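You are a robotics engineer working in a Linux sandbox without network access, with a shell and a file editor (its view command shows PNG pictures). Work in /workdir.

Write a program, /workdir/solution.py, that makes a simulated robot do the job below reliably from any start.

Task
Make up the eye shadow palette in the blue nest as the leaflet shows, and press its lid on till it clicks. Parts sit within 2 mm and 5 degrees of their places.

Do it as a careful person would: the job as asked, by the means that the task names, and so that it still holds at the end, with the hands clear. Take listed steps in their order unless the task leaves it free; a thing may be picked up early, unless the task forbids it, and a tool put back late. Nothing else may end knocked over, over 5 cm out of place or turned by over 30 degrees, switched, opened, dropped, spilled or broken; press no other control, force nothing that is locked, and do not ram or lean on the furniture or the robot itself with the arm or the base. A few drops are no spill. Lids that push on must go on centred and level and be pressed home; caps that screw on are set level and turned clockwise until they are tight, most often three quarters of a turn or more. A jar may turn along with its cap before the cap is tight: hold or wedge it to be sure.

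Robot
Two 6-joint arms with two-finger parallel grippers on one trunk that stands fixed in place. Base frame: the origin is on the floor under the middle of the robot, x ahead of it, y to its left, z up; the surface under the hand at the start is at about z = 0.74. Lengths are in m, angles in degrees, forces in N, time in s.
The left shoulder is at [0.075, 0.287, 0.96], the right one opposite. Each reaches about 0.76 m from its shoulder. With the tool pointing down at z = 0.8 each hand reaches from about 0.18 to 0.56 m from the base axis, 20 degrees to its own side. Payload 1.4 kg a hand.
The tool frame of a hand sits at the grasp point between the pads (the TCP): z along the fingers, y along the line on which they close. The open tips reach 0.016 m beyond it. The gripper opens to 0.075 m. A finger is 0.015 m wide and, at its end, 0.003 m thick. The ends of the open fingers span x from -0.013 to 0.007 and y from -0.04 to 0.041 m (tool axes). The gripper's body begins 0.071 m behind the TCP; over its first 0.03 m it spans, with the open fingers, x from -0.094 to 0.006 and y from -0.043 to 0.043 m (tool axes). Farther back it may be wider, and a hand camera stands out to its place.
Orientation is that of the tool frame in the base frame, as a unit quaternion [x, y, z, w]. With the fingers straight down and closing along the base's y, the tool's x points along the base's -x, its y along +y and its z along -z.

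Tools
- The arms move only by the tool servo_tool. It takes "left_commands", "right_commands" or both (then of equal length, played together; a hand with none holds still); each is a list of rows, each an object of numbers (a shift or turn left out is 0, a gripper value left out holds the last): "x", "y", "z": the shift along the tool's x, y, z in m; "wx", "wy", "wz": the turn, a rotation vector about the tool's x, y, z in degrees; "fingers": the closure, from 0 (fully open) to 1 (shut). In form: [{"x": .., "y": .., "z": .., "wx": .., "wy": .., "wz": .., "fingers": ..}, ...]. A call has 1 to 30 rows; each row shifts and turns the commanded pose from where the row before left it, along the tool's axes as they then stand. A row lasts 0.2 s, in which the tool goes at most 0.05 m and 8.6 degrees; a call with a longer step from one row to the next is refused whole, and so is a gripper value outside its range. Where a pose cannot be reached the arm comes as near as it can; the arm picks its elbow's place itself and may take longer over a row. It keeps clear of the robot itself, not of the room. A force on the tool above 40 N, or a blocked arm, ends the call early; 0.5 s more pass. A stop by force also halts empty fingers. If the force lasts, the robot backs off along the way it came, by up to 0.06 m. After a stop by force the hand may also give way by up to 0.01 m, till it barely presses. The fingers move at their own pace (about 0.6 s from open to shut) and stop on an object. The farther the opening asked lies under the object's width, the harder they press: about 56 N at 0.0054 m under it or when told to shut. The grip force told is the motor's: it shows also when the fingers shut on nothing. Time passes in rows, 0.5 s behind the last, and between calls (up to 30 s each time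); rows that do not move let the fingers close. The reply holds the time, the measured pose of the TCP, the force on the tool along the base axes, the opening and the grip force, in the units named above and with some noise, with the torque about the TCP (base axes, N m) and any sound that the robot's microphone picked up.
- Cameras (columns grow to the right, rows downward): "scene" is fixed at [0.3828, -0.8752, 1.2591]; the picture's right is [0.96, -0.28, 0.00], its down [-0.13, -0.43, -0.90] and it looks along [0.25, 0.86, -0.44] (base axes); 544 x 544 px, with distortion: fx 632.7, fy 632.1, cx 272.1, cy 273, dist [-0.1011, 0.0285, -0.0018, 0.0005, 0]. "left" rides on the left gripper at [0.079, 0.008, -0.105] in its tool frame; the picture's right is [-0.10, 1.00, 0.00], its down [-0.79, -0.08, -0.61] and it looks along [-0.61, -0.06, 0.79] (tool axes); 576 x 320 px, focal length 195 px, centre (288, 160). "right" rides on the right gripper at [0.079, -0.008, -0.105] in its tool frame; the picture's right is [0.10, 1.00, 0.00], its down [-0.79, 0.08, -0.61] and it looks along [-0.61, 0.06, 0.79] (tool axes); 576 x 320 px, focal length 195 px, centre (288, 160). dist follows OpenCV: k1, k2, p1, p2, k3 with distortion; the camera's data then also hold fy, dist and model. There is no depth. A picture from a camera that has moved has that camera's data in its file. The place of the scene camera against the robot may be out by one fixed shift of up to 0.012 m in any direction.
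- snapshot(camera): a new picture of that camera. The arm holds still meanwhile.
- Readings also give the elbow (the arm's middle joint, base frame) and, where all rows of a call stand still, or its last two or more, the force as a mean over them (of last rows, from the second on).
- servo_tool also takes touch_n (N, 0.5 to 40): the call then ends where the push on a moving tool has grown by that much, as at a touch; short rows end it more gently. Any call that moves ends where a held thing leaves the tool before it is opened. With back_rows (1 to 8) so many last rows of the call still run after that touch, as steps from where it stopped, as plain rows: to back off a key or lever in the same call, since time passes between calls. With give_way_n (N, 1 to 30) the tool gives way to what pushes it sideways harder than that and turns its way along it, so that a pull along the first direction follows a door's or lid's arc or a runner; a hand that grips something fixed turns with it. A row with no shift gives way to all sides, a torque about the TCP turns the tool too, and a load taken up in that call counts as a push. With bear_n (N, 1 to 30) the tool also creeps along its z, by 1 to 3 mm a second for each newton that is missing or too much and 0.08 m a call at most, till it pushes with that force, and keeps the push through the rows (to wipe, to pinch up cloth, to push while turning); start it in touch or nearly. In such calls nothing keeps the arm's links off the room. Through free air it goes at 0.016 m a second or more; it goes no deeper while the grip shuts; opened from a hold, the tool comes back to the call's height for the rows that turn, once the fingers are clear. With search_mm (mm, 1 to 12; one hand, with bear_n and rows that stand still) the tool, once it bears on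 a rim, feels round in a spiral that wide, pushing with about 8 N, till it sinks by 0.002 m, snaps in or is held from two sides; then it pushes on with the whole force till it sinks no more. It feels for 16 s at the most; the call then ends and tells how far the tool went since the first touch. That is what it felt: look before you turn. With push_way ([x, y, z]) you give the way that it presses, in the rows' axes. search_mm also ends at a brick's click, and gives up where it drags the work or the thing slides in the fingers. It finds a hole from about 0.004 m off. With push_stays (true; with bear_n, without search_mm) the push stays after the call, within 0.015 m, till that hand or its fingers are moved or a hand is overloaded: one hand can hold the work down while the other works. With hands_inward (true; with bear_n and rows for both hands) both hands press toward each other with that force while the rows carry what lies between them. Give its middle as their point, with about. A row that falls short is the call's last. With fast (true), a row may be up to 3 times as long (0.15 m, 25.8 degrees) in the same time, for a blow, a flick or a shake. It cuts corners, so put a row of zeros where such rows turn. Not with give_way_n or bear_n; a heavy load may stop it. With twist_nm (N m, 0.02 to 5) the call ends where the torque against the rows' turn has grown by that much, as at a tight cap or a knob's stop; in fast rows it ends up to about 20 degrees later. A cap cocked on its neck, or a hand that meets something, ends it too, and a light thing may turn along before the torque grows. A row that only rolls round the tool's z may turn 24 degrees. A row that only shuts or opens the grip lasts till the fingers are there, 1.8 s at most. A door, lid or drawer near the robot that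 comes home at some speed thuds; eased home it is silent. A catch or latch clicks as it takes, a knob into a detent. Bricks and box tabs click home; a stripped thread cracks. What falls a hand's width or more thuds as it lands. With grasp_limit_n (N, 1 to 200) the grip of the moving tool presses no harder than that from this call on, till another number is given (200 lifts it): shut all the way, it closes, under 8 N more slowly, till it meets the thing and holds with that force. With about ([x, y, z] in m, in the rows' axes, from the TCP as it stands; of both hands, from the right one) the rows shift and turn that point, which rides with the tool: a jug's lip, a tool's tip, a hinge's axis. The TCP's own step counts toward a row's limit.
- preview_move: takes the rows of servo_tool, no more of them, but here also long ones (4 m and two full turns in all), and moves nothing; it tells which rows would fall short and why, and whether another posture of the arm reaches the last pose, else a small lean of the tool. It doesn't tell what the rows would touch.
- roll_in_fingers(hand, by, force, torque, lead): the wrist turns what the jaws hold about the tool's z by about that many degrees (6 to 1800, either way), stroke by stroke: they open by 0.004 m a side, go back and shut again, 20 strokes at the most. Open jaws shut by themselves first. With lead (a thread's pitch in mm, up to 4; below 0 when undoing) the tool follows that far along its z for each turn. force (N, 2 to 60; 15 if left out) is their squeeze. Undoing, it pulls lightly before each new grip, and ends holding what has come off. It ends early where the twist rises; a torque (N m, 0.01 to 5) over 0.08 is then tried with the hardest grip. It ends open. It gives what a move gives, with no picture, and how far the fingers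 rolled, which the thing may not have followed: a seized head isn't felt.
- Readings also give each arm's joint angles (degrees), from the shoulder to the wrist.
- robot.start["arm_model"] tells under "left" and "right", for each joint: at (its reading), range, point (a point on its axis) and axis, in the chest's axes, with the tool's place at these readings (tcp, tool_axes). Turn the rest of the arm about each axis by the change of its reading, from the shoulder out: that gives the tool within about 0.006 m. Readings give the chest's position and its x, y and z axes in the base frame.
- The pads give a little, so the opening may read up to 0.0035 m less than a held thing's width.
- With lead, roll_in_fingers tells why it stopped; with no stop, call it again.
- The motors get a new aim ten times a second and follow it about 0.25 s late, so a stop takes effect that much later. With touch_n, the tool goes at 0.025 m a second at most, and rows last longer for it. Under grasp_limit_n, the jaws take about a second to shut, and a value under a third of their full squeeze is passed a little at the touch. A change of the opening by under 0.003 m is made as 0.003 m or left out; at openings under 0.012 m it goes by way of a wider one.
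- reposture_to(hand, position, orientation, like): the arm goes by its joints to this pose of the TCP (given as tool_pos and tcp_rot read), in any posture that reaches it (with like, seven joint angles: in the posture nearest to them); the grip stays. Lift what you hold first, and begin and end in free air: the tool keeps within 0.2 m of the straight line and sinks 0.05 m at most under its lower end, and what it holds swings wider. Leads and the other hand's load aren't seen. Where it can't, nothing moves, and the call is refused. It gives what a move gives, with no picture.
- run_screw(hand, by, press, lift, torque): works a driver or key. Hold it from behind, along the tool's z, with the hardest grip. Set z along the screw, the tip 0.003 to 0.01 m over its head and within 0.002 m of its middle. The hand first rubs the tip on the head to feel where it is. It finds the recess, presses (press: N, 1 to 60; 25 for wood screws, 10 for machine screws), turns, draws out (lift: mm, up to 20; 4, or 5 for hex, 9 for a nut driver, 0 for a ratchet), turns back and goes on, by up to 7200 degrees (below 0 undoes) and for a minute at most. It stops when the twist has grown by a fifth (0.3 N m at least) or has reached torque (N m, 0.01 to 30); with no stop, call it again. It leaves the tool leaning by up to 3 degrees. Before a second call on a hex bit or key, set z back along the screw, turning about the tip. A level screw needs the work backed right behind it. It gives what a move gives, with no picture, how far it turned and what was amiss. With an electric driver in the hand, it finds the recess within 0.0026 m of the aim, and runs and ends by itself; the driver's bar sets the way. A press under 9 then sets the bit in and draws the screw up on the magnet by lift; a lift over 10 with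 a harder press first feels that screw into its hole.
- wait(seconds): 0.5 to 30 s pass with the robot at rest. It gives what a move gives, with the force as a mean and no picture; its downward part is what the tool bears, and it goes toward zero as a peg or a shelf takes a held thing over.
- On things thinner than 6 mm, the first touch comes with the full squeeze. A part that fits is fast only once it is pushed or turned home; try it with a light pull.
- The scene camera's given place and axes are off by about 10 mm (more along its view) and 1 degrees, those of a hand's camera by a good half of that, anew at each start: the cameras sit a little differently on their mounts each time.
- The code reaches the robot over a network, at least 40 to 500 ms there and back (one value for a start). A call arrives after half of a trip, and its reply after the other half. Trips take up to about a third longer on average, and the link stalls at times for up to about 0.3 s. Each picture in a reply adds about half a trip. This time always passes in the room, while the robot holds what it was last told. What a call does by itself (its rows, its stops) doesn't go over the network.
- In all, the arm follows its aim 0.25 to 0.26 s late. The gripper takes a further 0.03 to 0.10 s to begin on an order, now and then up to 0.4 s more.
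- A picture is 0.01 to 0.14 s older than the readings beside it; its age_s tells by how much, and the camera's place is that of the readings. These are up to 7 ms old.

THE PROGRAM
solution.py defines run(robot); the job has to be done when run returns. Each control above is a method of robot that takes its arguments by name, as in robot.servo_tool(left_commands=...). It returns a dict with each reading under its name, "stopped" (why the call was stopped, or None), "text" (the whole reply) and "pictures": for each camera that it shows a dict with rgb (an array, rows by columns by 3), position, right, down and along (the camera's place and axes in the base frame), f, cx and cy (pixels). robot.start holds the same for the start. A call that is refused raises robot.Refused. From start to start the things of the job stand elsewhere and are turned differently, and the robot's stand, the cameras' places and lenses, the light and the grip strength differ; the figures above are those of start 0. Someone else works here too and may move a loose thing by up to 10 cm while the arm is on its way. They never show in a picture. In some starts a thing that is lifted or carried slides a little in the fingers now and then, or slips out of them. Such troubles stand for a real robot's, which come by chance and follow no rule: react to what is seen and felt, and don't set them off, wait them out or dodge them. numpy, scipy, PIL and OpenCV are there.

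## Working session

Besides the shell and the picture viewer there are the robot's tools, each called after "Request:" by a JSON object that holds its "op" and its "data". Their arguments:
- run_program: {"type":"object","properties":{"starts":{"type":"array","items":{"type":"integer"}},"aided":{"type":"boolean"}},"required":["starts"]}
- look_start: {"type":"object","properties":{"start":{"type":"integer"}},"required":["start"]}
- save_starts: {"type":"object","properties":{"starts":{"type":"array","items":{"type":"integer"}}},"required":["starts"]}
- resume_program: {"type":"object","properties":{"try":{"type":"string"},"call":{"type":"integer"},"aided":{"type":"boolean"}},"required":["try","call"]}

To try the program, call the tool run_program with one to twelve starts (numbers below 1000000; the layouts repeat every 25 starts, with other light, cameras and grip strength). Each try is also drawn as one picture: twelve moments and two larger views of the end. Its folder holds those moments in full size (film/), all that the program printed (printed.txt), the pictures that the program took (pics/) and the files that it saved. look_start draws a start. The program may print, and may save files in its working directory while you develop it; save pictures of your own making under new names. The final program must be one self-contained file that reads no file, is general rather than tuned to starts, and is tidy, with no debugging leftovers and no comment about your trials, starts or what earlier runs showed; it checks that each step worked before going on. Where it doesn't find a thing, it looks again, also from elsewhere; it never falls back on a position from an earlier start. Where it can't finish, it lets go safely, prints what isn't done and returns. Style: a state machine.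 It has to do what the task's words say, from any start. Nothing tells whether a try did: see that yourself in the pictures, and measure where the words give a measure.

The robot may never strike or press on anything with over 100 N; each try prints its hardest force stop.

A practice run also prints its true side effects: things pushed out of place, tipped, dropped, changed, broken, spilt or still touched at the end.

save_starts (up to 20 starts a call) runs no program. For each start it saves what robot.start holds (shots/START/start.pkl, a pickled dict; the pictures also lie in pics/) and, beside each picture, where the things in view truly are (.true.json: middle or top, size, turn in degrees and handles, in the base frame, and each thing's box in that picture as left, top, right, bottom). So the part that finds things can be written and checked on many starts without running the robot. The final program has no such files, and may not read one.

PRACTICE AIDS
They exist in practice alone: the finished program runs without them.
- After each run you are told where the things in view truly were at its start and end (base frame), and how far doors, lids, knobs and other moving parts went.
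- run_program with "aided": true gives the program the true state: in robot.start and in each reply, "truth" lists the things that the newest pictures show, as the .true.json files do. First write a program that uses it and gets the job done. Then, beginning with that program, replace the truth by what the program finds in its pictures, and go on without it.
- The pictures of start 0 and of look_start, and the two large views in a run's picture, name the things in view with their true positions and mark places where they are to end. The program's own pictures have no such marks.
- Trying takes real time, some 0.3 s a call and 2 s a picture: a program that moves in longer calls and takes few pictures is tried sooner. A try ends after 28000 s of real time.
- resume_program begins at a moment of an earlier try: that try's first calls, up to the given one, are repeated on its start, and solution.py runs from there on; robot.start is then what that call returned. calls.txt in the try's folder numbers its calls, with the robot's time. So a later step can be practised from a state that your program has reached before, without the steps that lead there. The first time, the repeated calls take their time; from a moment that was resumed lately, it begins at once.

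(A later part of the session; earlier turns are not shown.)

```bash
cd /workdir; mkdir -p dev; cat > dev/kin0.py <<'E'
import pickle, json, numpy as np
from scipy.spatial.transform import Rotation as Rot
np.set_printoptions(precision=4,suppress=True)
def fk(m,q):
    R=np.eye(3);t=np.zeros(3)
    for i in range(7):
        if i==2: continue
        a=np.array(m['axis'][i]);a/=np.linalg.norm(a);p=np.array(m['point'][i])
        Ri=Rot.from_rotvec(a*np.radians(q[i]-m['at'][i])).as_matrix()
        t=R@(p-Ri@p)+t;R=R@Ri
    return R@np.array(m['tcp'])+t, R@np.array(m['tool_axes']).T
def pts(m,q):
    R=np.eye(3);t=np.zeros(3);o=[]
    for i in range(7):
        if i==2: continue
        a=np.array(m['axis'][i]);a/=np.linalg.norm(a);p=np.array(m['point'][i])
        o.append((R@p+t,R@a))
        Ri=Rot.from_rotvec(a*np.radians(q[i]-m['at'][i])).as_matrix()
        t=R@(p-Ri@p)+t;R=R@Ri
    return o
for s in (0,4,9):
  S=pickle.load(open(f'shots/{s}/start.pkl','rb'))
  for h in ('left','right'):
    m=S['arm_model'][h]
    q=[0,0,0,90,90,90,0]
    p,R=fk(m,q); print(s,h,p,R.round(3).tolist())
    if s==0:
        for a in pts(m,q): print('   ',*a)
for i in range(30):
    S=pickle.load(open(f'shots/{i}/start.pkl','rb'))
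    T={}
    for c in ('scene','left','right'):
        for t in json.load(open(f'shots/{i}/pics/000_{c}.true.json'))['things']:
            T[(t['name'],tuple(t['centre']))]=t
    o=[]
    for k,t in T.items():
        if k[0] in('palette lid','palette nest','palette case','palette insert'): o.append((k[0][8:12],t['centre'][:2],t['yaw'],round(float(np.hypot(t['centre'][0]-.06,t['centre'][1]-.3)),3)))
    pr=[np.hypot(t['centre'][0]-.06,t['centre'][1]+.3) for k,t in T.items() if 'pan' in k[0]]
    d={a[0]:a[1:] for a in o}
    n=d['nest'][0]
    print(i,'nest',d['nest'],round(float(np.hypot(n[0]-.06,n[1]+.3)),3),'lid',d.get('lid'),'ins',d['inse'][2],'pan',len(pr),round(max(pr),3) if pr else 0,S['chest position'],S['left_tool_pos'],S['right_tool_pos'], S['pictures']['left']['f'],S['pictures']['right']['f'])
E
python3 dev/kin0.py
```

```text
0 left [0.281  0.3    0.0837] [[-1.0, -0.0, -0.0], [-0.0, 1.0, -0.0], [0.0, -0.0, -1.0]]
    [ 0.06    0.3    -0.0409] [ 0.  0. -1.]
    [0.08 0.3  0.  ] [-0.0001  1.      0.    ]
    [0.08  0.3   0.264] [-0.0001  1.      0.    ]
    [0.325  0.2999 0.3241] [-0.0001  1.     -0.    ]
    [0.3645 0.3    0.25  ] [1.     0.     0.0001]
    [0.325  0.2999 0.2148] [0. 0. 1.]
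0 right [ 0.281  -0.3     0.0837] [[-1.0, 0.0, 0.0], [0.0, 1.0, 0.0], [-0.0, 0.0, -1.0]]
    [ 0.06   -0.3    -0.0409] [0. 0. 1.]
    [ 0.08 -0.3   0.  ] [0.0001 1.     0.    ]
    [ 0.08  -0.3    0.264] [ 0.0001  1.     -0.    ]
    [ 0.325 -0.3    0.324] [ 0.0001  1.     -0.    ]
    [ 0.3645 -0.3     0.25  ] [-1.      0.0001 -0.0001]
    [ 0.325  -0.3     0.2147] [ 0.      0.0001 -1.    ]
4 left [0.281  0.3001 0.0837] [[-1.0, -0.0, 0.0], [-0.0, 1.0, 0.0], [-0.0, -0.0, -1.0]]
4 right [ 0.281  -0.2999  0.0838] [[-1.0, -0.0, 0.0], [-0.0, 1.0, 0.0], [-0.0, 0.0, -1.0]]
9 left [0.281  0.3    0.0837] [[-1.0, 0.0, 0.0], [-0.0, 1.0, 0.0], [-0.0, 0.0, -1.0]]
9 right [ 0.281  -0.3     0.0837] [[-1.0, 0.0, 0.0], [0.0, 1.0, -0.0], [-0.0, -0.0, -1.0]]
0 nest ([0.453, 0.017], 25.0, 0.484) 0.505 lid ([0.586, 0.383], -88.0, 0.533) ins 0.445 pan 6 0.586 [0.0, -0.0, 0.9599] [0.2615, 0.086, 1.0209] [0.2566, -0.4654, 0.9597] 194.7 194.7
1 nest ([0.409, -0.007], -50.0, 0.465) 0.456 lid ([0.636, 0.36], -106.0, 0.579) ins 0.499 pan 6 0.561 [-0.0, 0.0001, 0.9599] [0.2702, 0.4529, 0.9586] [0.254, -0.4718, 1.0134] 194.7 194.7
2 nest ([0.397, 0.038], -102.0, 0.427) 0.477 lid ([0.627, 0.353], -109.0, 0.569) ins 0.491 pan 6 0.559 [0.0, -0.0001, 0.9601] [0.312, 0.1166, 0.9608] [0.2543, -0.4709, 0.9596] 194.7 194.7
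3 nest ([0.439, -0.026], 49.0, 0.5) 0.468 lid ([0.579, 0.331], -70.0, 0.52) ins 0.436 pan 6 0.563 [0.0, 0.0001, 0.9601] [0.3139, 0.1146, 0.9606] [0.24, -0.4858, 0.9599] 194.7 194.7
4 nest ([0.384, -0.093], -175.0, 0.509) 0.384 lid ([0.625, 0.307], -75.0, 0.565) ins 0.48 pan 6 0.583 [-0.0, -0.0, 0.96] [0.3202, 0.1027, 0.9603] [0.2813, -0.5731, 0.9615] 194.7 194.7
5 nest ([0.417, 0.009], 28.0, 0.461) 0.472 lid ([0.606, 0.286], -93.0, 0.546) ins 0.458 pan 6 0.554 [-0.0, -0.0, 0.96] [0.3213, 0.0964, 0.9605] [0.2361, -0.492, 0.9592] 194.7 194.7
6 nest ([0.432, -0.075], -37.0, 0.528) 0.435 lid ([0.653, 0.337], -106.0, 0.594) ins 0.513 pan 6 0.588 [0.0, -0.0001, 0.9598] [0.2824, 0.4304, 0.9589] [0.2346, -0.4921, 1.0126] 194.7 194.7
7 nest ([0.477, -0.033], -149.0, 0.534) 0.495 lid ([0.61, 0.343], -103.0, 0.552) ins 0.468 pan 6 0.584 [0.0001, -0.0, 0.96] [0.2725, 0.4461, 1.0028] [0.2478, -0.4821, 0.9602] 194.7 194.7
8 nest ([0.448, 0.094], 156.0, 0.439) 0.553 lid ([0.641, 0.377], -83.0, 0.586) ins 0.498 pan 6 0.564 [0.0, 0.0001, 0.9599] [0.2634, 0.4663, 1.0259] [0.262, -0.4641, 0.9588] 194.7 194.7
9 nest ([0.472, -0.095], 131.0, 0.571) 0.46 lid ([0.577, 0.244], -74.0, 0.52) ins 0.439 pan 6 0.579 [0.0, 0.0, 0.96] [0.2918, 0.4177, 1.0121] [0.2735, -0.5778, 0.9613] 194.7 194.7
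10 nest ([0.413, -0.019], -42.0, 0.476) 0.451 lid ([0.577, 0.312], -69.0, 0.517) ins 0.434 pan 6 0.585 [-0.0001, -0.0001, 0.9599] [0.3182, 0.1073, 0.9603] [0.2433, -0.4892, 0.959] 194.7 194.7
11 nest ([0.426, 0.096], 151.0, 0.419) 0.539 lid ([0.618, 0.441], -95.0, 0.576) ins 0.493 pan 6 0.563 [-0.0001, -0.0, 0.96] [0.3547, 0.1744, 0.9605] [0.2752, -0.4481, 0.9591] 194.7 194.7
12 nest ([0.451, -0.094], 67.0, 0.555) 0.442 lid ([0.643, 0.198], -112.0, 0.592) ins 0.507 pan 6 0.58 [-0.0, -0.0001, 0.96] [0.2937, 0.4071, 0.9579] [0.2155, -0.5113, 0.96] 194.7 194.7
13 nest ([0.399, 0.009], -139.0, 0.447) 0.459 lid ([0.598, 0.341], -97.0, 0.54) ins 0.454 pan 6 0.527 [-0.0001, -0.0, 0.9603] [0.3114, 0.1194, 0.9608] [0.2506, -0.4779, 0.9593] 194.7 194.7
14 nest ([0.428, 0.058], 27.0, 0.44) 0.513 lid ([0.638, 0.386], -81.0, 0.584) ins 0.496 pan 6 0.573 [0.0001, 0.0002, 0.9602] [0.2704, 0.4491, 1.007] [0.2516, -0.4758, 0.9938] 194.7 194.7
15 nest ([0.479, 0.05], -113.0, 0.488) 0.546 lid ([0.614, 0.329], -105.0, 0.555) ins 0.472 pan 6 0.573 [-0.0, 0.0, 0.9599] [0.3087, 0.1239, 0.9608] [0.2529, -0.4743, 1.011] 194.7 194.7
16 nest ([0.466, 0.016], 46.0, 0.495) 0.514 lid ([0.644, 0.306], -111.0, 0.584) ins 0.503 pan 6 0.588 [-0.0002, -0.0001, 0.9598] [0.3179, 0.1083, 0.9609] [0.2984, -0.5538, 0.9614] 194.7 194.7
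17 nest ([0.444, 0.046], -25.0, 0.46) 0.517 lid ([0.582, 0.405], -74.0, 0.532) ins 0.444 pan 6 0.569 [-0.0001, 0.0, 0.9601] [0.3077, 0.132, 0.9606] [0.262, -0.4618, 0.9588] 194.7 194.7
18 nest ([0.449, 0.011], -93.0, 0.485) 0.498 lid ([0.615, 0.31], -113.0, 0.555) ins 0.477 pan 6 0.571 [-0.0001, 0.0001, 0.96] [0.3116, 0.1201, 0.9895] [0.2516, -0.4779, 0.9931] 194.7 194.7
19 nest ([0.413, 0.055], -165.0, 0.43) 0.501 lid ([0.628, 0.388], -115.0, 0.575) ins 0.504 pan 6 0.559 [0.0, 0.0, 0.9599] [0.2561, 0.468, 1.0141] [0.2654, -0.4596, 0.9592] 194.7 194.7
20 nest ([0.421, -0.058], 23.0, 0.508) 0.435 lid ([0.629, 0.274], -76.0, 0.57) ins 0.485 pan 6 0.551 [0.0, -0.0, 0.9601] [0.3228, 0.084, 0.9609] [0.2199, -0.5085, 0.9802] 194.7 194.7
21 nest ([0.431, 0.01], 27.0, 0.471) 0.483 lid ([0.594, 0.352], -86.0, 0.537) ins 0.448 pan 6 0.555 [0.0, -0.0001, 0.96] [0.3215, 0.089, 0.9597] [0.2499, -0.4798, 0.9584] 194.7 194.7
22 nest ([0.384, -0.03], -1.0, 0.462) 0.422 lid ([0.607, 0.202], -91.0, 0.556) ins 0.469 pan 6 0.551 [0.0, 0.0001, 0.9599] [0.29, 0.4226, 0.9587] [0.2255, -0.5033, 0.9602] 194.7 194.7
23 nest ([0.457, -0.067], 38.0, 0.541) 0.46 lid ([0.637, 0.344], -70.0, 0.579) ins 0.494 pan 6 0.569 [-0.0, -0.0002, 0.9601] [0.3168, 0.1078, 0.983] [0.2934, -0.5617, 0.9608] 194.7 194.7
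24 nest ([0.395, 0.053], -24.0, 0.416) 0.487 lid ([0.645, 0.327], -111.0, 0.586) ins 0.506 pan 6 0.529 [0.0002, 0.0, 0.9601] [0.3523, 0.1751, 0.9602] [0.2579, -0.4674, 0.9588] 194.7 194.7
25 nest ([0.453, 0.017], 25.0, 0.484) 0.505 lid ([0.586, 0.383], -88.0, 0.533) ins 0.445 pan 6 0.586 [0.0002, -0.0, 0.96] [0.3112, 0.1213, 0.9607] [0.257, -0.4656, 0.9594] 194.7 194.7
26 nest ([0.409, -0.007], -50.0, 0.465) 0.456 lid ([0.636, 0.36], -106.0, 0.579) ins 0.499 pan 6 0.561 [-0.0, 0.0001, 0.9599] [0.2696, 0.4515, 1.0022] [0.2553, -0.4764, 0.9596] 194.7 194.7
27 nest ([0.397, 0.038], -102.0, 0.427) 0.477 lid ([0.627, 0.353], -109.0, 0.569) ins 0.491 pan 6 0.559 [0.0001, 0.0, 0.96] [0.3055, 0.1331, 0.9608] [0.256, -0.4707, 0.9592] 194.7 194.7
28 nest ([0.439, -0.026], 49.0, 0.5) 0.468 lid ([0.579, 0.331], -70.0, 0.52) ins 0.436 pan 6 0.563 [0.0, -0.0002, 0.96] [0.3237, 0.0826, 0.9611] [0.241, -0.4856, 1.0094] 194.7 194.7
29 nest ([0.384, -0.093], -175.0, 0.509) 0.384 lid ([0.625, 0.307], -75.0, 0.565) ins 0.48 pan 6 0.583 [0.0001, 0.0001, 0.9599] [0.2647, 0.0635, 0.9887] [0.2806, -0.5719, 0.9617] 194.7 194.7
```

```bash
cd /workdir
cat > dev/lib0.py <<'E'
import numpy as np, pickle
from scipy.spatial.transform import Rotation as Rot
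np.set_printoptions(precision=4,suppress=True,linewidth=160)
DOWN=np.diag([-1.,1,-1])
def Rz(d): return Rot.from_euler('z',d,degrees=True).as_matrix()
def Ry(d): return Rot.from_euler('y',d,degrees=True).as_matrix()
def Rx(d): return Rot.from_euler('x',d,degrees=True).as_matrix()
class Arm:
    def __init__(s,robot,h):
        s.r=robot;s.h=h;s.take(robot.start);s.cp,s.cR=s.p.copy(),s.R.copy()
    def take(s,o):
        s.o=o;s.p=np.array(o[s.h+'_tool_pos']);s.R=Rot.from_quat(o[s.h+'_tcp_rot']).as_matrix()
        s.q=o[s.h+'_joint angles']
    def rows(s,p,R,v=0.04,w=7.5,n0=1):
        d=p-s.cp;rv=Rot.from_matrix(s.cR.T@R).as_rotvec()
        n=max(n0,int(np.ceil(max(np.linalg.norm(d)/v,np.degrees(np.linalg.norm(rv))/w))))
        out=[];Rc=s.cR.copy()
        for i in range(n):
            t=Rc.T@d/n;a=np.degrees(rv/n)
            out.append(dict(x=t[0],y=t[1],z=t[2],wx=a[0],wy=a[1],wz=a[2]))
            Rc=Rc@Rot.from_rotvec(rv/n).as_matrix()
        return [{k:float(v) for k,v in r.items()} for r in out]
    def go(s,p,R,**kw):
        p=np.array(p,float);rows=s.rows(p,R,**kw)
        for i in range(0,len(rows),30):
            s.take(s.r.servo_tool(**{s.h+'_commands':rows[i:i+30]}))
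        s.cp,s.cR=p.copy(),R.copy();s.rep('go')
    def call(s,rows,**kw):
        s.take(s.r.servo_tool(**{s.h+'_commands':rows},**kw));s.rep('call')
    def rep(s,t):
        print(t,s.h,'t',s.o['time_s'],'p',s.p,'err mm',(1e3*(s.p-s.cp)).round(1),'rot',np.degrees(Rot.from_matrix(s.R@s.cR.T).as_rotvec()).round(2),'F',s.o[s.h+'_force'],'q',s.q,'w',s.o[s.h+'_gripper_width'],s.o['stopped'],list(s.o.get('pictures',{})))
E
cat > solution.py <<'E'
import sys; sys.path.insert(0,'/workdir/dev')
from lib0 import *
def run(robot):
    L=Arm(robot,'left');Rr=Arm(robot,'right')
    log=[]
    def snap(c):
        o=robot.snapshot(camera=c);log.append(o);return o
    for i in range(3): L.call([{}])
    print(L.o['text'])
    L.go([0.45,0.37,0.90],DOWN@Ry(20))
    for i in range(3): L.call([{}])
    o=snap('left');print(o['text']);print(o.get('truth'))
    L.go([0.47,0.37,0.82],DOWN@Ry(-15)); snap('left')
    L.go([0.53,0.37,0.80],DOWN@Ry(-15)); snap('left')
    L.go([0.46,0.37,0.80],Rz(90)@DOWN); snap('left')
    L.go([0.46,0.37,0.90],Rz(90)@DOWN)
    L.go([0.42,0.1,0.90],Rz(-40)@DOWN); snap('left')
    L.go([0.44,0.03,0.80],Rz(-65)@DOWN); snap('left')
    L.go([0.44,0.03,0.90],Rz(-65)@DOWN)
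    Rr.go([0.45,-0.28,0.90],DOWN); snap('right')
    Rr.go([0.54,-0.28,0.80],DOWN@Ry(-20)); snap('right')
    Rr.go([0.47,-0.28,0.79],DOWN@Ry(-10)); snap('right')
    Rr.call([{'fingers':0.6},{},{}]);snap('right')
    Rr.call([{'fingers':1.0},{},{}]);snap('right')
    snap('scene')
    pickle.dump(log,open('log.pkl','wb'))
E
```

```text
(no output)
```

Request:
{"op": "run_program", "data": {"starts": [0], "aided": true}}

```text
start 0: the program ran to its end; ended at 31 s after 31 calls; force stops 0; side effects: none; picture: runs/004_start0/film.png
truly, at the start (base frame, m): palette nest middle [0.453, 0.017, 0.748], turned 25.0 degrees; palette case middle [0.41, 0.376, 0.757], turned -88.0 degrees; palette insert middle [0.498, 0.379, 0.757], turned -88.0 degrees; eye shadow pan middle [0.64, -0.218, 0.756], turned -92.0 degrees; eye shadow pan middle [0.638, -0.286, 0.756], turned -92.0 degrees; eye shadow pan middle [0.636, -0.354, 0.756], turned -92.0 degrees; eye shadow pan middle [0.56, -0.216, 0.756], turned -92.0 degrees; eye shadow pan middle [0.558, -0.284, 0.756], turned -92.0 degrees; eye shadow pan middle [0.556, -0.352, 0.756], turned -92.0 degrees; shadow applicator middle [0.473, -0.281, 0.756], turned -92.0 degrees; palette lid middle [0.586, 0.383, 0.757], turned -88.0 degrees; yellow t-shirt middle [0.31, -0.586, 0.775], its own corners (two of the hem, then the upper outer ends) [[0.305, -0.667, 0.742], [0.287, -0.591, 0.741], [0.408, -0.57, 0.741], [0.237, -0.647, 0.743]], the middle of its top edge [0.362, -0.494, 0.742], 17% lying open; second palette tray middle [0.553, -0.284, 0.746], turned -92.0 degrees
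truly, at the end (base frame, m): palette nest middle [0.453, 0.017, 0.748], turned 25.0 degrees; palette case middle [0.41, 0.376, 0.757], turned -88.0 degrees; palette insert middle [0.498, 0.379, 0.757], turned -88.0 degrees; eye shadow pan middle [0.64, -0.218, 0.756], turned -92.0 degrees; eye shadow pan middle [0.638, -0.286, 0.756], turned -92.0 degrees; eye shadow pan middle [0.636, -0.354, 0.756], turned -92.0 degrees; eye shadow pan middle [0.56, -0.216, 0.756], turned -92.0 degrees; eye shadow pan middle [0.558, -0.284, 0.756], turned -92.0 degrees; eye shadow pan middle [0.556, -0.352, 0.756], turned -92.0 degrees; shadow applicator middle [0.473, -0.281, 0.756], turned -92.0 degrees; second palette tray middle [0.553, -0.284, 0.746], turned -92.0 degrees; palette leaflet middle [0.81, -0.28, 0.873], turned -90.0 degrees; yellow t-shirt middle [0.31, -0.586, 0.775], its own corners (two of the hem, then the upper outer ends) [[0.305, -0.667, 0.742], [0.287, -0.591, 0.741], [0.408, -0.57, 0.741], [0.237, -0.647, 0.743]], the middle of its top edge [0.362, -0.494, 0.742], 17% lying open
': [[0.305, -0.667, 0.742], [0.287, -0.591, 0.741], [0.408, -0.57, 0.741], [0.237, -0.647, 0.743]], 'lies_open': 0.17, 'neck': [0.362, -0.494, 0.742]}, {'name': 'first palette tray', 'centre': [0.498, 0.379, 0.75], 'size': [0.24, 0.28, 0.02], 'yaw': -88.0, 'tilt': 0, 'foot_top_z': [0.74, 0.76]}, {'name': 'second palette tray', 'centre': [0.553, -0.284, 0.746], 'size': [0.24, 0.28, 0.013], 'yaw': -92.0, 'tilt': 0, 'foot_top_z': [0.74, 0.753]}]
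go left t 9.1 p [0.4221 0.2865 0.8546] err mm [-47.9 -83.5  34.6] rot [-0.23 -5.73 -0.03] F [-0.2, -0.4, -0.4] q [2.1, 16.5, 0.0, 115.2, 27.5, 90.6, 2.0] w 0.075 None []
go left t 10.3 p [0.483  0.2857 0.8441] err mm [-47.  -84.3  44.1] rot [-0.24 -6.56  0.08] F [-2.7, 0.3, 0.4] q [2.0, 28.9, 0.0, 100.0, 29.6, 90.6, 1.9] w 0.075 None []
go left t 13.7 p [0.4153 0.2878 0.8329] err mm [-44.7 -82.2  32.9] rot [ 0.32 -6.   -0.32] F [-0.3, -0.5, -0.3] q [-5.2, 21.7, 0.0, 114.0, 38.3, 89.8, 84.5] w 0.075 None []
go left t 15.1 p [0.4018 0.286  0.9293] err mm [-58.2 -84.   29.3] rot [ 0.41 -5.75 -0.24] F [-1.0, -0.3, -0.9] q [-5.1, 11.4, 0.0, 103.8, 59.1, 89.9, 84.7] w 0.075 None []
go left t 19.3 p [0.3622 0.0165 0.9324] err mm [-57.8 -83.5  32.4] rot [-0.32 -6.23  0.44] F [-2.4, 3.0, -0.9] q [44.3, 39.1, 0.0, 62.3, 73.9, 94.2, 4.6] w 0.075 None []
go left t 20.9 p [ 0.397  -0.0527  0.8332] err mm [-43.  -82.7  33.2] rot [-0.66 -6.37  0.61] F [-3.9, 3.2, 0.3] q [49.2, 64.3, 0.0, 39.3, 71.7, 94.4, -15.3] w 0.075 None []
go left t 22.3 p [ 0.4025 -0.0693  0.9023] err mm [-37.5 -99.3   2.3] rot [ -5.26 -10.39   0.37] F [1.4, 0.3, -0.5] q [50.0, 64.8, 0.0, 22.3, 82.2, 94.6, -15.1] w 0.075 None []
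go right t 24.3 p [ 0.4505 -0.2794  0.9016] err mm [0.5 0.6 1.6] rot [-0.11 -0.46  0.  ] F [-2.6, 0.0, -0.6] q [2.8, 37.8, 0.0, 71.9, 69.7, 90.1, 2.8] w 0.075 None []
go right t 26.0 p [ 0.542  -0.2789  0.8047] err mm [2.  1.1 4.7] rot [ 0.23 -0.28  0.04] F [-0.8, 0.4, 0.9] q [2.5, 45.6, 0.0, 81.4, 32.7, 90.6, 2.5] w 0.075 None []
go right t 27.2 p [ 0.4717 -0.2805  0.7882] err mm [ 1.7 -0.5 -1.8] rot [-0.11  0.02 -0.01] F [2.2, -0.6, -0.5] q [2.6, 41.4, 0.0, 92.2, 36.4, 90.5, 2.6] w 0.075 None []
call right t 29.0 p [ 0.4704 -0.2807  0.7877] err mm [ 0.4 -0.7 -2.3] rot [-0.11  0.13 -0.01] F [-0.2, -0.3, -0.1] q [2.7, 41.4, 0.0, 92.3, 36.5, 90.6, 2.6] w 0.0304 None []
call right t 30.6 p [ 0.4696 -0.2805  0.7878] err mm [-0.4 -0.5 -2.2] rot [-0.11  0.36 -0.01] F [-0.5, 0.2, -0.4] q [2.7, 41.4, 0.0, 92.3, 36.7, 90.6, 2.6] w 0.0 None []
```

```bash
cd /workdir; cut -c1-330 runs/004_start0/printed.txt | head -60; ls runs/004_start0 runs/004_start0/pics; cut -c1-200 runs/004_start0/calls.txt | head -12
```

```text
call left t 0.8 p [0.2616 0.0862 1.0209] err mm [0.1 0.2 0. ] rot [0. 0. 0.] F [0.4, 0.7, -0.2] q [41.3, 12.1, 0.0, 81.7, 85.7, 90.5, 41.3] w 0.075 None []
call left t 1.6 p [0.2616 0.0862 1.0209] err mm [0.1 0.2 0. ] rot [0. 0. 0.] F [0.0, -0.4, 0.3] q [41.3, 12.1, 0.0, 81.7, 85.7, 90.5, 41.3] w 0.075 None []
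call left t 2.4 p [0.2616 0.0862 1.0209] err mm [0.1 0.2 0. ] rot [0. 0. 0.] F [-0.6, -0.1, 0.7] q [41.3, 12.1, 0.0, 81.7, 85.7, 90.5, 41.3] w 0.075 None []
time_s: 2.4
left_tool_pos: [0.2616, 0.0862, 1.0209]
left_tcp_rot: [0.0, 1.0, 0.001, 0.005]
left_force: [-0.6, -0.1, 0.7]
left_mean force: [-0.03, -0.03, -0.05]
left_wrist_torque: [0.0, -0.01, -0.05]
left_gripper_width: 0.075
left_grasp_force: 0.0
left_joint angles: [41.3, 12.1, 0.0, 81.7, 85.7, 90.5, 41.3]
left_elbow: [0.1171, 0.25, 1.2181]
right_tool_pos: [0.2567, -0.4654, 0.9597]
right_tcp_rot: [0.0, 1.0, -0.005, -0.006]
right_force: [-0.9, 0.0, 0.2]
right_mean force: [-0.38, -0.02, 0.1]
right_wrist_torque: [0.02, -0.01, 0.02]
right_gripper_width: 0.075
right_grasp_force: 0.2
right_joint angles: [-34.0, 4.8, 0.0, 104.4, 71.1, 90.8, -34.0]
right_elbow: [0.0951, -0.3232, 1.2228]
left joints allow a turn about the tool's z of: [170.0, -70.0]
chest position: [0.0, -0.0, 0.9599]
chest axes: [[1.0, 0.0, 0.0], [0.0, 1.0, 0.0], [0.0, 0.0, 1.0]]
go left t 4.6 p [0.3944 0.2851 0.9361] err mm [-55.6 -84.9  36.1] rot [-0.21 -6.67  0.15] F [0.0, 0.2, -0.4] q [1.9, 37.6, 0.0, 68.3, 87.4, 89.3, 2.0] w 0.075 None []
call left t 5.7 p [0.3944 0.2855 0.9361] err mm [-55.6 -84.5  36.1] rot [-0.34 -6.67  0.06] F [0.3, 0.1, 0.6] q [1.9, 37.6, 0.0, 68.3, 87.4, 89.3, 1.9] w 0.075 None []
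call left t 6.5 p [0.3944 0.2855 0.9361] err mm [-55.6 -84.5  36.1] rot [-0.34 -6.67  0.06] F [-0.1, -0.4, 0.5] q [1.9, 37.6, 0.0, 68.3, 87.4, 89.3, 1.9] w 0.075 None []
call left t 7.3 p [0.3944 0.2855 0.9361] err mm [-55.6 -84.5  36.1] rot [-0.34 -6.67  0.06] F [-0.4, 0.7, -0.6] q [1.9, 37.6, 0.0, 68.3, 87.4, 89.3, 1.9] w 0.075 None []
taken
[{'name': 'palette nest', 'centre': [0.453, 0.017, 0.748], 'size': [0.22, 0.11, 0.016], 'yaw': 25.0, 'tilt': 0, 'foot_top_z': [0.74, 0.756]}, {'name': 'palette case', 'centre': [0.41, 0.376, 0.757], 'size': [0.17, 0.056, 0.01], 'yaw': -88.0, 'tilt': 0, 'foot_top_z': [0.752, 0.762]}, {'name': 'palette insert', 'centre': [0.498, 0
go left t 9.1 p [0.4221 0.2865 0.8546] err mm [-47.9 -83.5  34.6] rot [-0.23 -5.73 -0.03] F [-0.2, -0.4, -0.4] q [2.1, 16.5, 0.0, 115.2, 27.5, 90.6, 2.0] w 0.075 None []
go left t 10.3 p [0.483  0.2857 0.8441] err mm [-47.  -84.3  44.1] rot [-0.24 -6.56  0.08] F [-2.7, 0.3, 0.4] q [2.0, 28.9, 0.0, 100.0, 29.6, 90.6, 1.9] w 0.075 None []
go left t 13.7 p [0.4153 0.2878 0.8329] err mm [-44.7 -82.2  32.9] rot [ 0.32 -6.   -0.32] F [-0.3, -0.5, -0.3] q [-5.2, 21.7, 0.0, 114.0, 38.3, 89.8, 84.5] w 0.075 None []
go left t 15.1 p [0.4018 0.286  0.9293] err mm [-58.2 -84.   29.3] rot [ 0.41 -5.75 -0.24] F [-1.0, -0.3, -0.9] q [-5.1, 11.4, 0.0, 103.8, 59.1, 89.9, 84.7] w 0.075 None []
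go left t 19.3 p [0.3622 0.0165 0.9324] err mm [-57.8 -83.5  32.4] rot [-0.32 -6.23  0.44] F [-2.4, 3.0, -0.9] q [44.3, 39.1, 0.0, 62.3, 73.9, 94.2, 4.6] w 0.075 None []
go left t 20.9 p [ 0.397  -0.0527  0.8332] err mm [-43.  -82.7  33.2] rot [-0.66 -6.37  0.61] F [-3.9, 3.2, 0.3] q [49.2, 64.3, 0.0, 39.3, 71.7, 94.4, -15.3] w 0.075 None []
go left t 22.3 p [ 0.4025 -0.0693  0.9023] err mm [-37.5 -99.3   2.3] rot [ -5.26 -10.39   0.37] F [1.4, 0.3, -0.5] q [50.0, 64.8, 0.0, 22.3, 82.2, 94.6, -15.1] w 0.075 None []
go right t 24.3 p [ 0.4505 -0.2794  0.9016] err mm [0.5 0.6 1.6] rot [-0.11 -0.46  0.  ] F [-2.6, 0.0, -0.6] q [2.8, 37.8, 0.0, 71.9, 69.7, 90.1, 2.8] w 0.075 None []
go right t 26.0 p [ 0.542  -0.2789  0.8047] err mm [2.  1.1 4.7] rot [ 0.23 -0.28  0.04] F [-0.8, 0.4, 0.9] q [2.5, 45.6, 0.0, 81.4, 32.7, 90.6, 2.5] w 0.075 None []
go right t 27.2 p [ 0.4717 -0.2805  0.7882] err mm [ 1.7 -0.5 -1.8] rot [-0.11  0.02 -0.01] F [2.2, -0.6, -0.5] q [2.6, 41.4, 0.0, 92.2, 36.4, 90.5, 2.6] w 0.075 None []
call right t 29.0 p [ 0.4704 -0.2807  0.7877] err mm [ 0.4 -0.7 -2.3] rot [-0.11  0.13 -0.01] F [-0.2, -0.3, -0.1] q [2.7, 41.4, 0.0, 92.3, 36.5, 90.6, 2.6] w 0.0304 None []
call right t 30.6 p [ 0.4696 -0.2805  0.7878] err mm [-0.4 -0.5 -2.2] rot [-0.11  0.36 -0.01] F [-0.5, 0.2, -0.4] q [2.7, 41.4, 0.0, 92.3, 36.7, 90.6, 2.6] w 0.0 None []
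runs/004_start0:
calls.txt
film
film.png
log.pkl
pics
printed.txt
solution.py

runs/004_start0/pics:
000_left.json
000_left.png
000_right.json
000_right.png
000_scene.json
000_scene.png
009_left.json
009_left.png
011_left.json
011_left.png
013_left.json
013_left.png
016_left.json
016_left.png
020_left.json
020_left.png
022_left.json
022_left.png
026_right.json
026_right.png
028_right.json
028_right.png
030_right.json
030_right.png
032_right.json
032_right.png
035_right.json
035_right.png
036_scene.json
036_scene.png
1 0.8 s servo_tool
2 1.6 s servo_tool
3 2.4 s servo_tool
4 4.6 s servo_tool
5 5.7 s servo_tool
6 6.5 s servo_tool
7 7.3 s servo_tool
8 7.4 s snapshot
9 9.1 s servo_tool
10 9.2 s snapshot
11 10.3 s servo_tool
12 10.4 s snapshot
```

```bash
cd /workdir; cat > dev/mont.py <<'E'
import sys
from PIL import Image, ImageDraw
def mont(files,out,cols=2,sc=1.5):
    ims=[Image.open(f).convert('RGB') for f in files]
    w=max(i.width for i in ims);h=max(i.height for i in ims);w=int(w*sc);h=int(h*sc)
    W=Image.new('RGB',(w*cols,h*((len(ims)+cols-1)//cols)))
    for k,(im,f) in enumerate(zip(ims,files)):
        im=im.resize((int(im.width*sc),int(im.height*sc)),Image.LANCZOS)
        ImageDraw.Draw(im).text((4,4),f.split('/')[-1],fill=(255,255,0))
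        W.paste(im,((k%cols)*w,(k//cols)*h))
    W.save(out)
if __name__=='__main__':
    mont(sys.argv[4:],sys.argv[1],int(sys.argv[2]),float(sys.argv[3]))
E
P=runs/004_start0/pics; python3 dev/mont.py /tmp/a.png 2 1.6 $P/011_left.png $P/016_left.png $P/022_left.png $P/028_right.png $P/030_right.png $P/035_right.png
```

```text
(no output)
```

View /tmp/a.png

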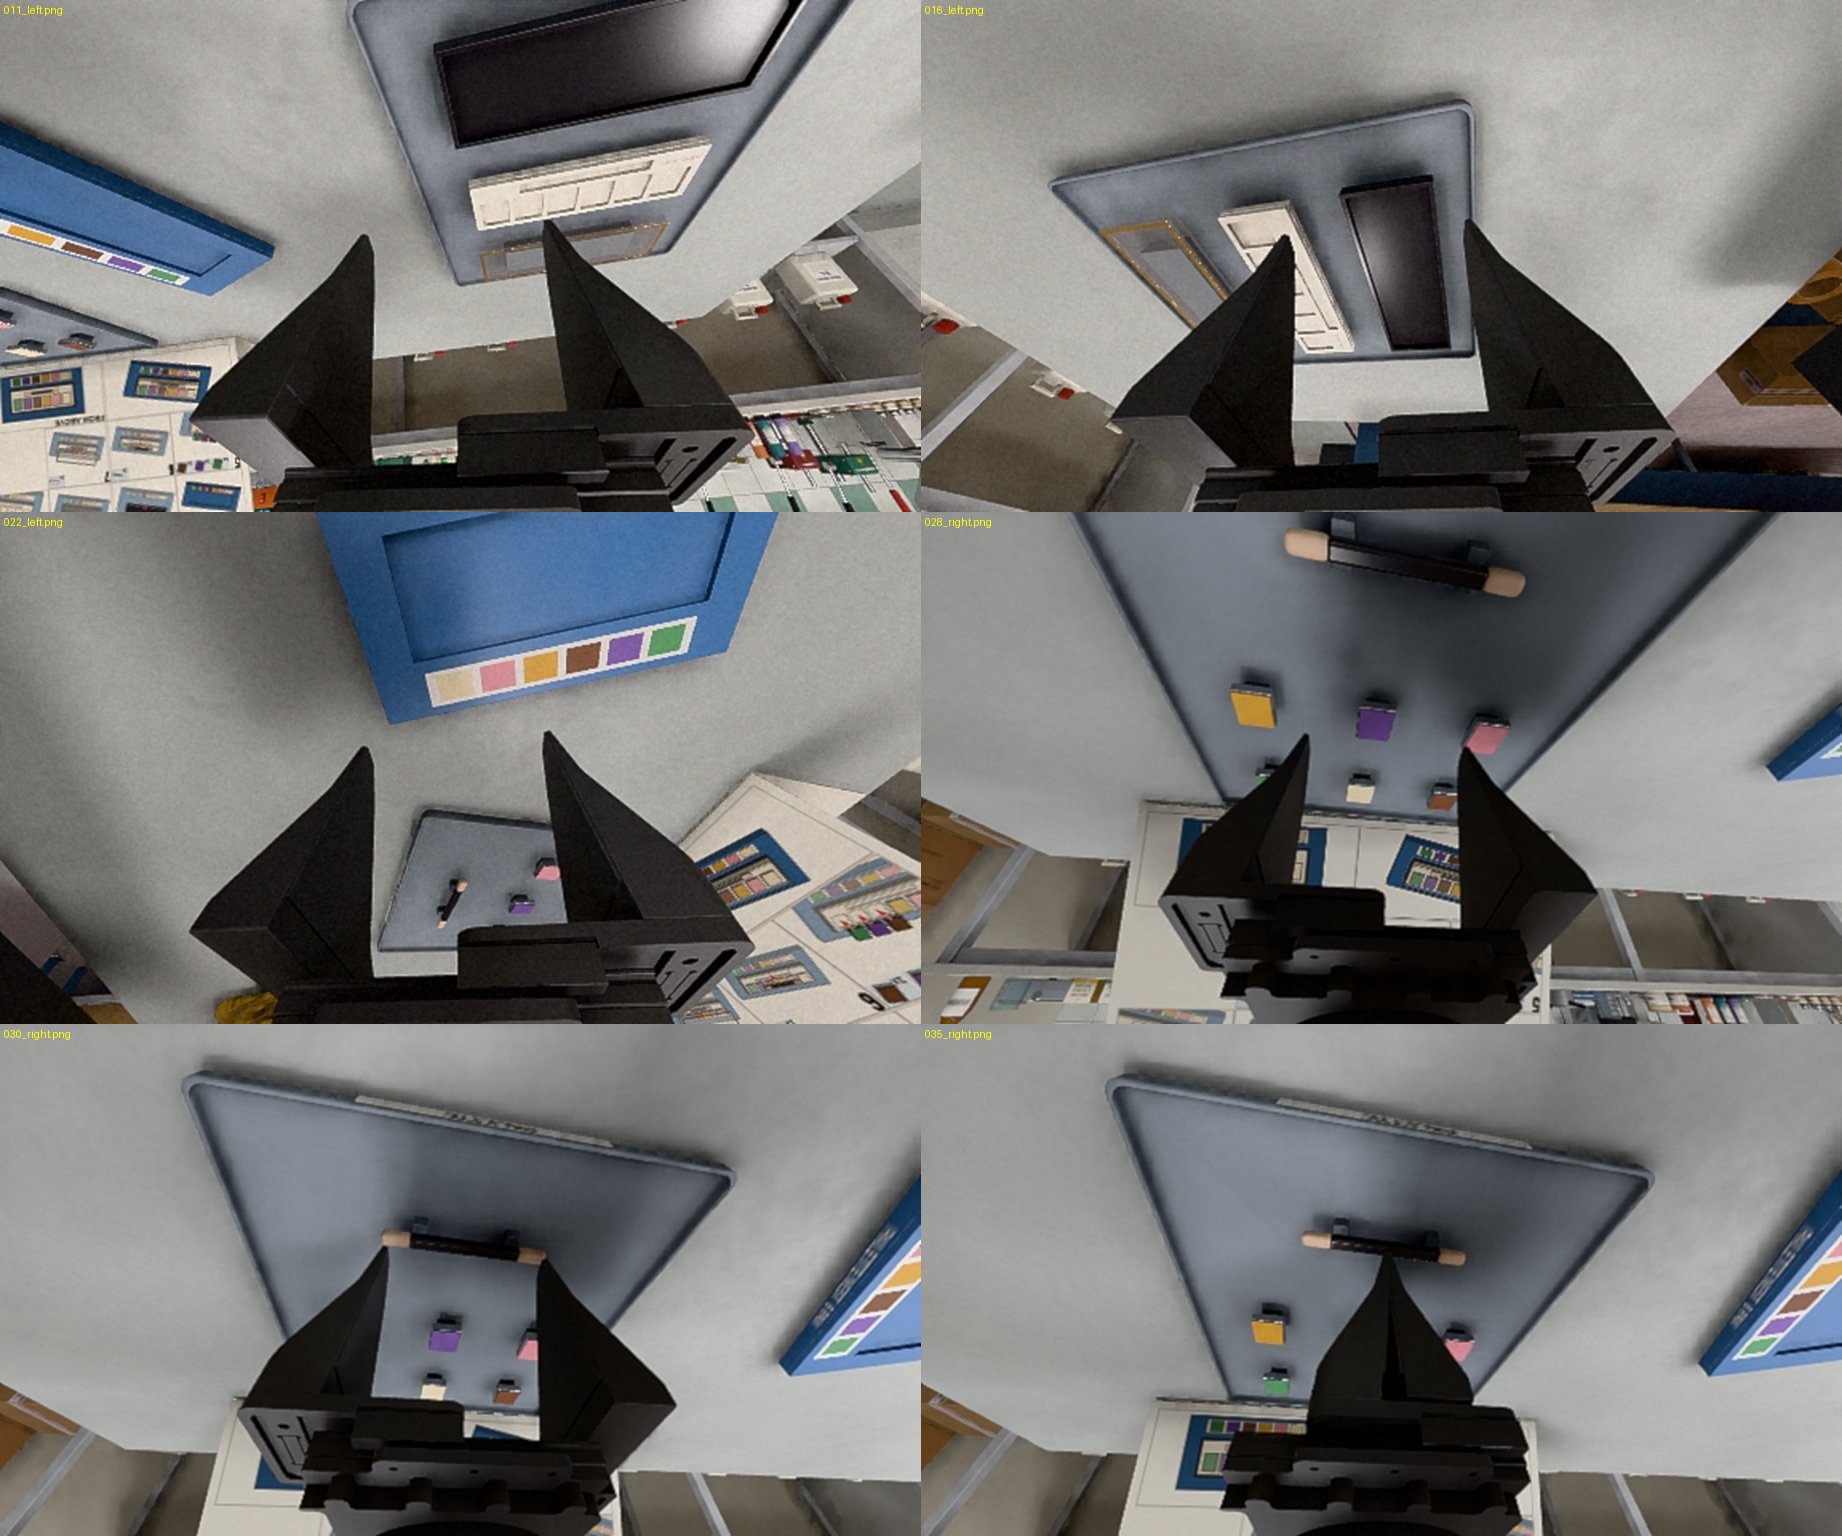

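```bash
cd /workdir; cat > dev/lib0.py <<'E'
import numpy as np, pickle
from scipy.spatial.transform import Rotation as Rot
np.set_printoptions(precision=4,suppress=True,linewidth=160)
DOWN=np.diag([-1.,1,-1])
def Rz(d): return Rot.from_euler('z',d,degrees=True).as_matrix()
def Ry(d): return Rot.from_euler('y',d,degrees=True).as_matrix()
def Rx(d): return Rot.from_euler('x',d,degrees=True).as_matrix()
SH={'left':np.array([.06,.3,.96]),'right':np.array([.06,-.3,.96])}
TW=np.array([.044,0,.1663]);L1=.264;L2=np.hypot(.245,.06);A2=np.degrees(np.arctan2(.06,.245))
LO=np.array([-148,-88,2,-88,-88,-118.]);HI=np.array([148,118,175,88,88,118.])
def fk(h,a):
    B=Rz(a[0]);ph=a[1]+a[2]+a[3]-180
    W=SH[h]+B@(np.array([.02,0,0])+Ry(a[1])@[0,0,L1]+Ry(a[1]+a[2]-90)@[.245,0,.06]+Ry(ph)@[0,0,-.074])
    R=B@Ry(ph)@Rx(a[4])@Rz(a[5])@DOWN
    return W+R@TW,R
def ik(h,p,R):
    W=p-R@TW-SH[h];a1=np.degrees(np.arctan2(W[1],W[0]))
    ph,a5,a6=Rot.from_matrix(Rz(-a1)@R@DOWN).as_euler('YXZ',degrees=True)
    J=Rz(-a1)@W+Ry(ph)@[0,0,.074]-[.02,0,0];d=np.hypot(J[0],J[2])
    c=(d*d-L1*L1-L2*L2)/(2*L1*L2)
    if abs(c)>1: return None
    e=np.arccos(c);a2=np.degrees(np.arctan2(J[0],J[2])-np.arctan2(L2*np.sin(e),L1+L2*c));a3=np.degrees(e)+A2
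    return np.array([a1,a2,a3,ph+180-a2-a3,a5,a6])
def canon(h,q):
    s=1 if h=='left' else -1
    return np.array([-s*q[0],q[1],q[3],q[4],s*(q[5]-90),s*q[6]])
class Arm:
    def __init__(s,robot,h):
        s.r=robot;s.h=h;s.take(robot.start);s.cp,s.cR=s.p.copy(),s.R.copy();s.quiet=False
    def take(s,o):
        s.o=o;s.p=np.array(o[s.h+'_tool_pos']);s.R=Rot.from_quat(o[s.h+'_tcp_rot']).as_matrix()
        s.q=canon(s.h,o[s.h+'_joint angles'])
    def go(s,p,R,n0=1,extra=0,**kw):
        p=np.array(p,float);a0=ik(s.h,s.cp,s.cR);a1=ik(s.h,p,R)
        if a1 is None or (a1<LO+1).any() or (a1>HI-1).any(): print('UNREACHABLE',p,a1);return False
        n=n0
        while 1:
            P=[fk(s.h,a0+(a1-a0)*k/n) for k in range(n+1)]
            rows=[]
            for (p0,R0),(p1,R1) in zip(P,P[1:]):
                t=R0.T@(p1-p0);w=np.degrees(Rot.from_matrix(R0.T@R1).as_rotvec())
                rows.append(dict(zip(('x','y','z','wx','wy','wz'),map(float,[*t,*w]))))
                if np.linalg.norm(t)>.04 or np.linalg.norm(w)>8: break
            else: break
            n+=1
        rows+=[{}]*extra
        for i in range(0,len(rows),30):
            s.take(s.r.servo_tool(**{s.h+'_commands':rows[i:i+30]},**kw))
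        s.cp,s.cR=p.copy(),R.copy();s.rep('go');return True
    def call(s,rows,**kw):
        s.take(s.r.servo_tool(**{s.h+'_commands':rows},**kw));s.rep('call')
    def rep(s,t):
        if s.quiet: return
        a=ik(s.h,s.cp,s.cR);b=ik(s.h,s.p,s.R)
        print(t,s.h[0],s.o['time_s'],s.p,'e',(1e3*(s.p-s.cp)).round(1),'dq',(b-a).round(2) if b is not None else None,'F',s.o[s.h+'_force'],'w',s.o[s.h+'_gripper_width'],s.o['stopped'] or '')
E
cat > solution.py <<'E'
import sys; sys.path.insert(0,'/workdir/dev')
from lib0 import *
def run(robot):
    L=Arm(robot,'left');Rr=Arm(robot,'right')
    log=[]
    def snap(c):
        o=robot.snapshot(camera=c);log.append(o);return o
    print(ik('left',L.p,L.R),L.q,ik('right',Rr.p,Rr.R),Rr.q)
    def face(y,lean=0): return Rz(y)@DOWN@Ry(-lean)
    for x,y,z,yaw,lean in [(.44,.376,.785,2,0),(.48,.376,.785,2,0),(.53,.379,.785,2,5),(.57,.379,.785,2,20),(.62,.383,.785,2,30),(.54,.379,.80,2,10),
                           (.41,.42,.79,92,0),(.498,.42,.79,92,0),(.498,.35,.79,-88,0),(.53,.36,.79,-70,5)]:
        L.go([x,y,z],face(yaw,lean),extra=1);snap('left')
    L.go([.45,.3,.86],face(-40))
    for x,y,z,yaw,lean in [(.45,.02,.83,-65,10),(.46,.0,.785,-65,10),(.453,.017,.785,25,0),(.453,.017,.785,-155,0)]:
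        L.go([x,y,z],face(yaw,lean),extra=1);snap('left')
    p=np.array([.44,.05,.83]);R=face(-65,5)
    L.go(p,R)
    for ax in range(3):
        for d in [1,1,1,1,1,1,-1,-1,-1,-1,-1,-1,-1,-1]:
            p=p+np.eye(3)[ax]*d*.001;L.go(p,R)
    L.go([.38,.08,.88],face(-40,20))
    Rr.go([.42,-.05,.86],face(70,40));snap('right');snap('left')
    Rr.go([.46,-.02,.86],face(110,40));snap('right');snap('left')
    pickle.dump(log,open('log.pkl','wb'))
E
```

```text
(no output)
```

Request:
{"op": "run_program", "data": {"starts": [0]}}

```text
start 0: the program ran to its end; ended at 82 s after 79 calls; force stops 0; side effects: none; picture: runs/005_start0/film.png
truly, at the start (base frame, m): palette nest middle [0.453, 0.017, 0.748], turned 25.0 degrees; palette case middle [0.41, 0.376, 0.757], turned -88.0 degrees; palette insert middle [0.498, 0.379, 0.757], turned -88.0 degrees; eye shadow pan middle [0.64, -0.218, 0.756], turned -92.0 degrees; eye shadow pan middle [0.638, -0.286, 0.756], turned -92.0 degrees; eye shadow pan middle [0.636, -0.354, 0.756], turned -92.0 degrees; eye shadow pan middle [0.56, -0.216, 0.756], turned -92.0 degrees; eye shadow pan middle [0.558, -0.284, 0.756], turned -92.0 degrees; eye shadow pan middle [0.556, -0.352, 0.756], turned -92.0 degrees; shadow applicator middle [0.473, -0.281, 0.756], turned -92.0 degrees; palette lid middle [0.586, 0.383, 0.757], turned -88.0 degrees; yellow t-shirt middle [0.31, -0.586, 0.775], its own corners (two of the hem, then the upper outer ends) [[0.305, -0.667, 0.742], [0.287, -0.591, 0.741], [0.408, -0.57, 0.741], [0.237, -0.647, 0.743]], the middle of its top edge [0.362, -0.494, 0.742], 17% lying open; second palette tray middle [0.553, -0.284, 0.746], turned -92.0 degrees
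truly, at the end (base frame, m): palette nest middle [0.509, -0.013, 0.748], turned 25.0 degrees; palette case middle [0.452, 0.373, 0.757], turned -85.0 degrees; palette insert middle [0.539, 0.381, 0.757], turned -85.0 degrees; eye shadow pan middle [0.64, -0.218, 0.756], turned -92.0 degrees; eye shadow pan middle [0.638, -0.286, 0.756], turned -92.0 degrees; eye shadow pan middle [0.636, -0.354, 0.756], turned -92.0 degrees; eye shadow pan middle [0.56, -0.216, 0.756], turned -92.0 degrees; eye shadow pan middle [0.558, -0.284, 0.756], turned -92.0 degrees; eye shadow pan middle [0.556, -0.352, 0.756], turned -92.0 degrees; shadow applicator middle [0.473, -0.281, 0.756], turned -92.0 degrees; palette lid middle [0.635, 0.388, 0.757], turned -85.0 degrees; second palette tray middle [0.553, -0.284, 0.746], turned -92.0 degrees; first palette tray middle [0.54, 0.381, 0.75], turned -85.0 degrees; palette leaflet middle [0.81, -0.28, 0.873], turned -90.0 degrees
 0.829 ] e [ 0.5  0.4 -1. ] dq [-0.03 -0.04  0.32 -0.4   0.28 -0.03] F [-2.6, 1.2, -0.2] w 0.075 
go l 61.3 [0.4387 0.0515 0.8293] e [ 0.7  1.5 -0.7] dq [ 0.09 -0.46  0.99 -0.88  0.29 -0.15] F [-0.2, 1.5, 0.2] w 0.075 
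go l 62.1 [0.4388 0.0506 0.8298] e [ 0.8  1.6 -0.2] dq [ 0.11 -0.47  0.9  -0.78  0.29 -0.11] F [-2.9, 2.9, -0.6] w 0.075 
go l 62.9 [0.4393 0.0491 0.8304] e [1.3 1.1 0.4] dq [ 0.09 -0.33  0.5  -0.52  0.29 -0.15] F [-0.4, 2.0, 0.0] w 0.075 
go l 63.7 [0.4393 0.0485 0.831 ] e [1.3 0.5 0. ] dq [ 0.07 -0.35  0.62 -0.74  0.18 -0.12] F [0.1, 0.4, 0.0] w 0.075 
go l 64.6 [0.4384 0.0496 0.8313] e [ 0.4  1.6 -0.7] dq [ 0.08 -0.27  0.66 -0.51  0.28 -0.09] F [-1.1, 1.0, 0.5] w 0.075 
go l 65.4 [0.438  0.0494 0.8317] e [ 0.   1.4 -1.3] dq [ 0.03 -0.17  0.63 -0.47  0.27 -0.19] F [-0.6, -0.1, -0.4] w 0.075 
go l 66.2 [0.4388 0.0487 0.8332] e [ 0.8  0.7 -0.8] dq [ 0.05 -0.19  0.52 -0.57  0.17 -0.21] F [0.1, -0.5, 0.2] w 0.075 
go l 67.0 [0.4385 0.0488 0.8335] e [ 0.5  0.8 -1.5] dq [ 0.   -0.09  0.52 -0.55  0.28 -0.16] F [0.0, 0.8, 0.2] w 0.075 
go l 67.8 [0.4385 0.0487 0.8355] e [ 0.5  0.7 -0.5] dq [-0.01 -0.13  0.36 -0.35  0.28 -0.15] F [0.1, -0.7, -1.1] w 0.075 
go l 68.7 [0.4386 0.0486 0.8351] e [0.6 0.6 0.1] dq [-0.01 -0.12  0.21 -0.21  0.28 -0.15] F [0.3, 0.4, 0.2] w 0.075 
go l 69.5 [0.4388 0.0487 0.8351] e [0.8 0.7 1.1] dq [ 0.01 -0.15  0.02  0.01  0.28 -0.17] F [0.0, -0.1, -0.4] w 0.075 
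go l 70.3 [0.4389 0.0486 0.8349] e [0.9 0.6 1.9] dq [ 0.06 -0.28  0.07 -0.03  0.17 -0.06] F [0.1, -0.1, 0.2] w 0.075 
go l 71.1 [0.4388 0.0485 0.8348] e [0.8 0.5 2.8] dq [ 0.   -0.19 -0.29  0.36  0.29 -0.01] F [-0.4, -0.1, 0.6] w 0.075 
go l 72.0 [0.439  0.0485 0.8339] e [1.  0.5 2.9] dq [ 0.06 -0.3  -0.13  0.19  0.17 -0.05] F [0.3, 0.4, 0.2] w 0.075 
go l 72.8 [0.4386 0.0484 0.8327] e [0.6 0.4 2.7] dq [ 0.02 -0.37  0.04  0.09  0.18 -0.02] F [0.0, -0.1, 0.4] w 0.075 
go l 73.7 [0.4387 0.0483 0.8322] e [0.7 0.3 3.2] dq [-0.03 -0.48  0.14 -0.01  0.3   0.03] F [-0.2, -0.4, 0.3] w 0.075 
go l 74.5 [0.4388 0.0483 0.8324] e [0.8 0.3 4.4] dq [-0.02 -0.54 -0.04  0.22  0.3  -0.04] F [1.4, 0.0, 1.0] w 0.075 
go l 75.9 [0.3796 0.0779 0.8787] e [-0.4 -2.1 -1.3] dq [-0.22  0.34 -0.17 -0.08 -0.22 -0.25] F [1.7, -1.0, 0.5] w 0.075 
go r 79.3 [ 0.428  -0.0607  0.8606] e [  8.  -10.7   0.6] dq [-1.38 -0.15 -0.01 -0.09 -1.03 -0.38] F [2.1, -3.9, -0.4] w 0.0748 
go r 81.5 [ 0.4605 -0.0191  0.8602] e [0.5 0.9 0.2] dq [ 0.18 -0.4   0.62 -0.95 -0.37 -0.68] F [-3.0, -0.4, -0.4] w 0.075
```

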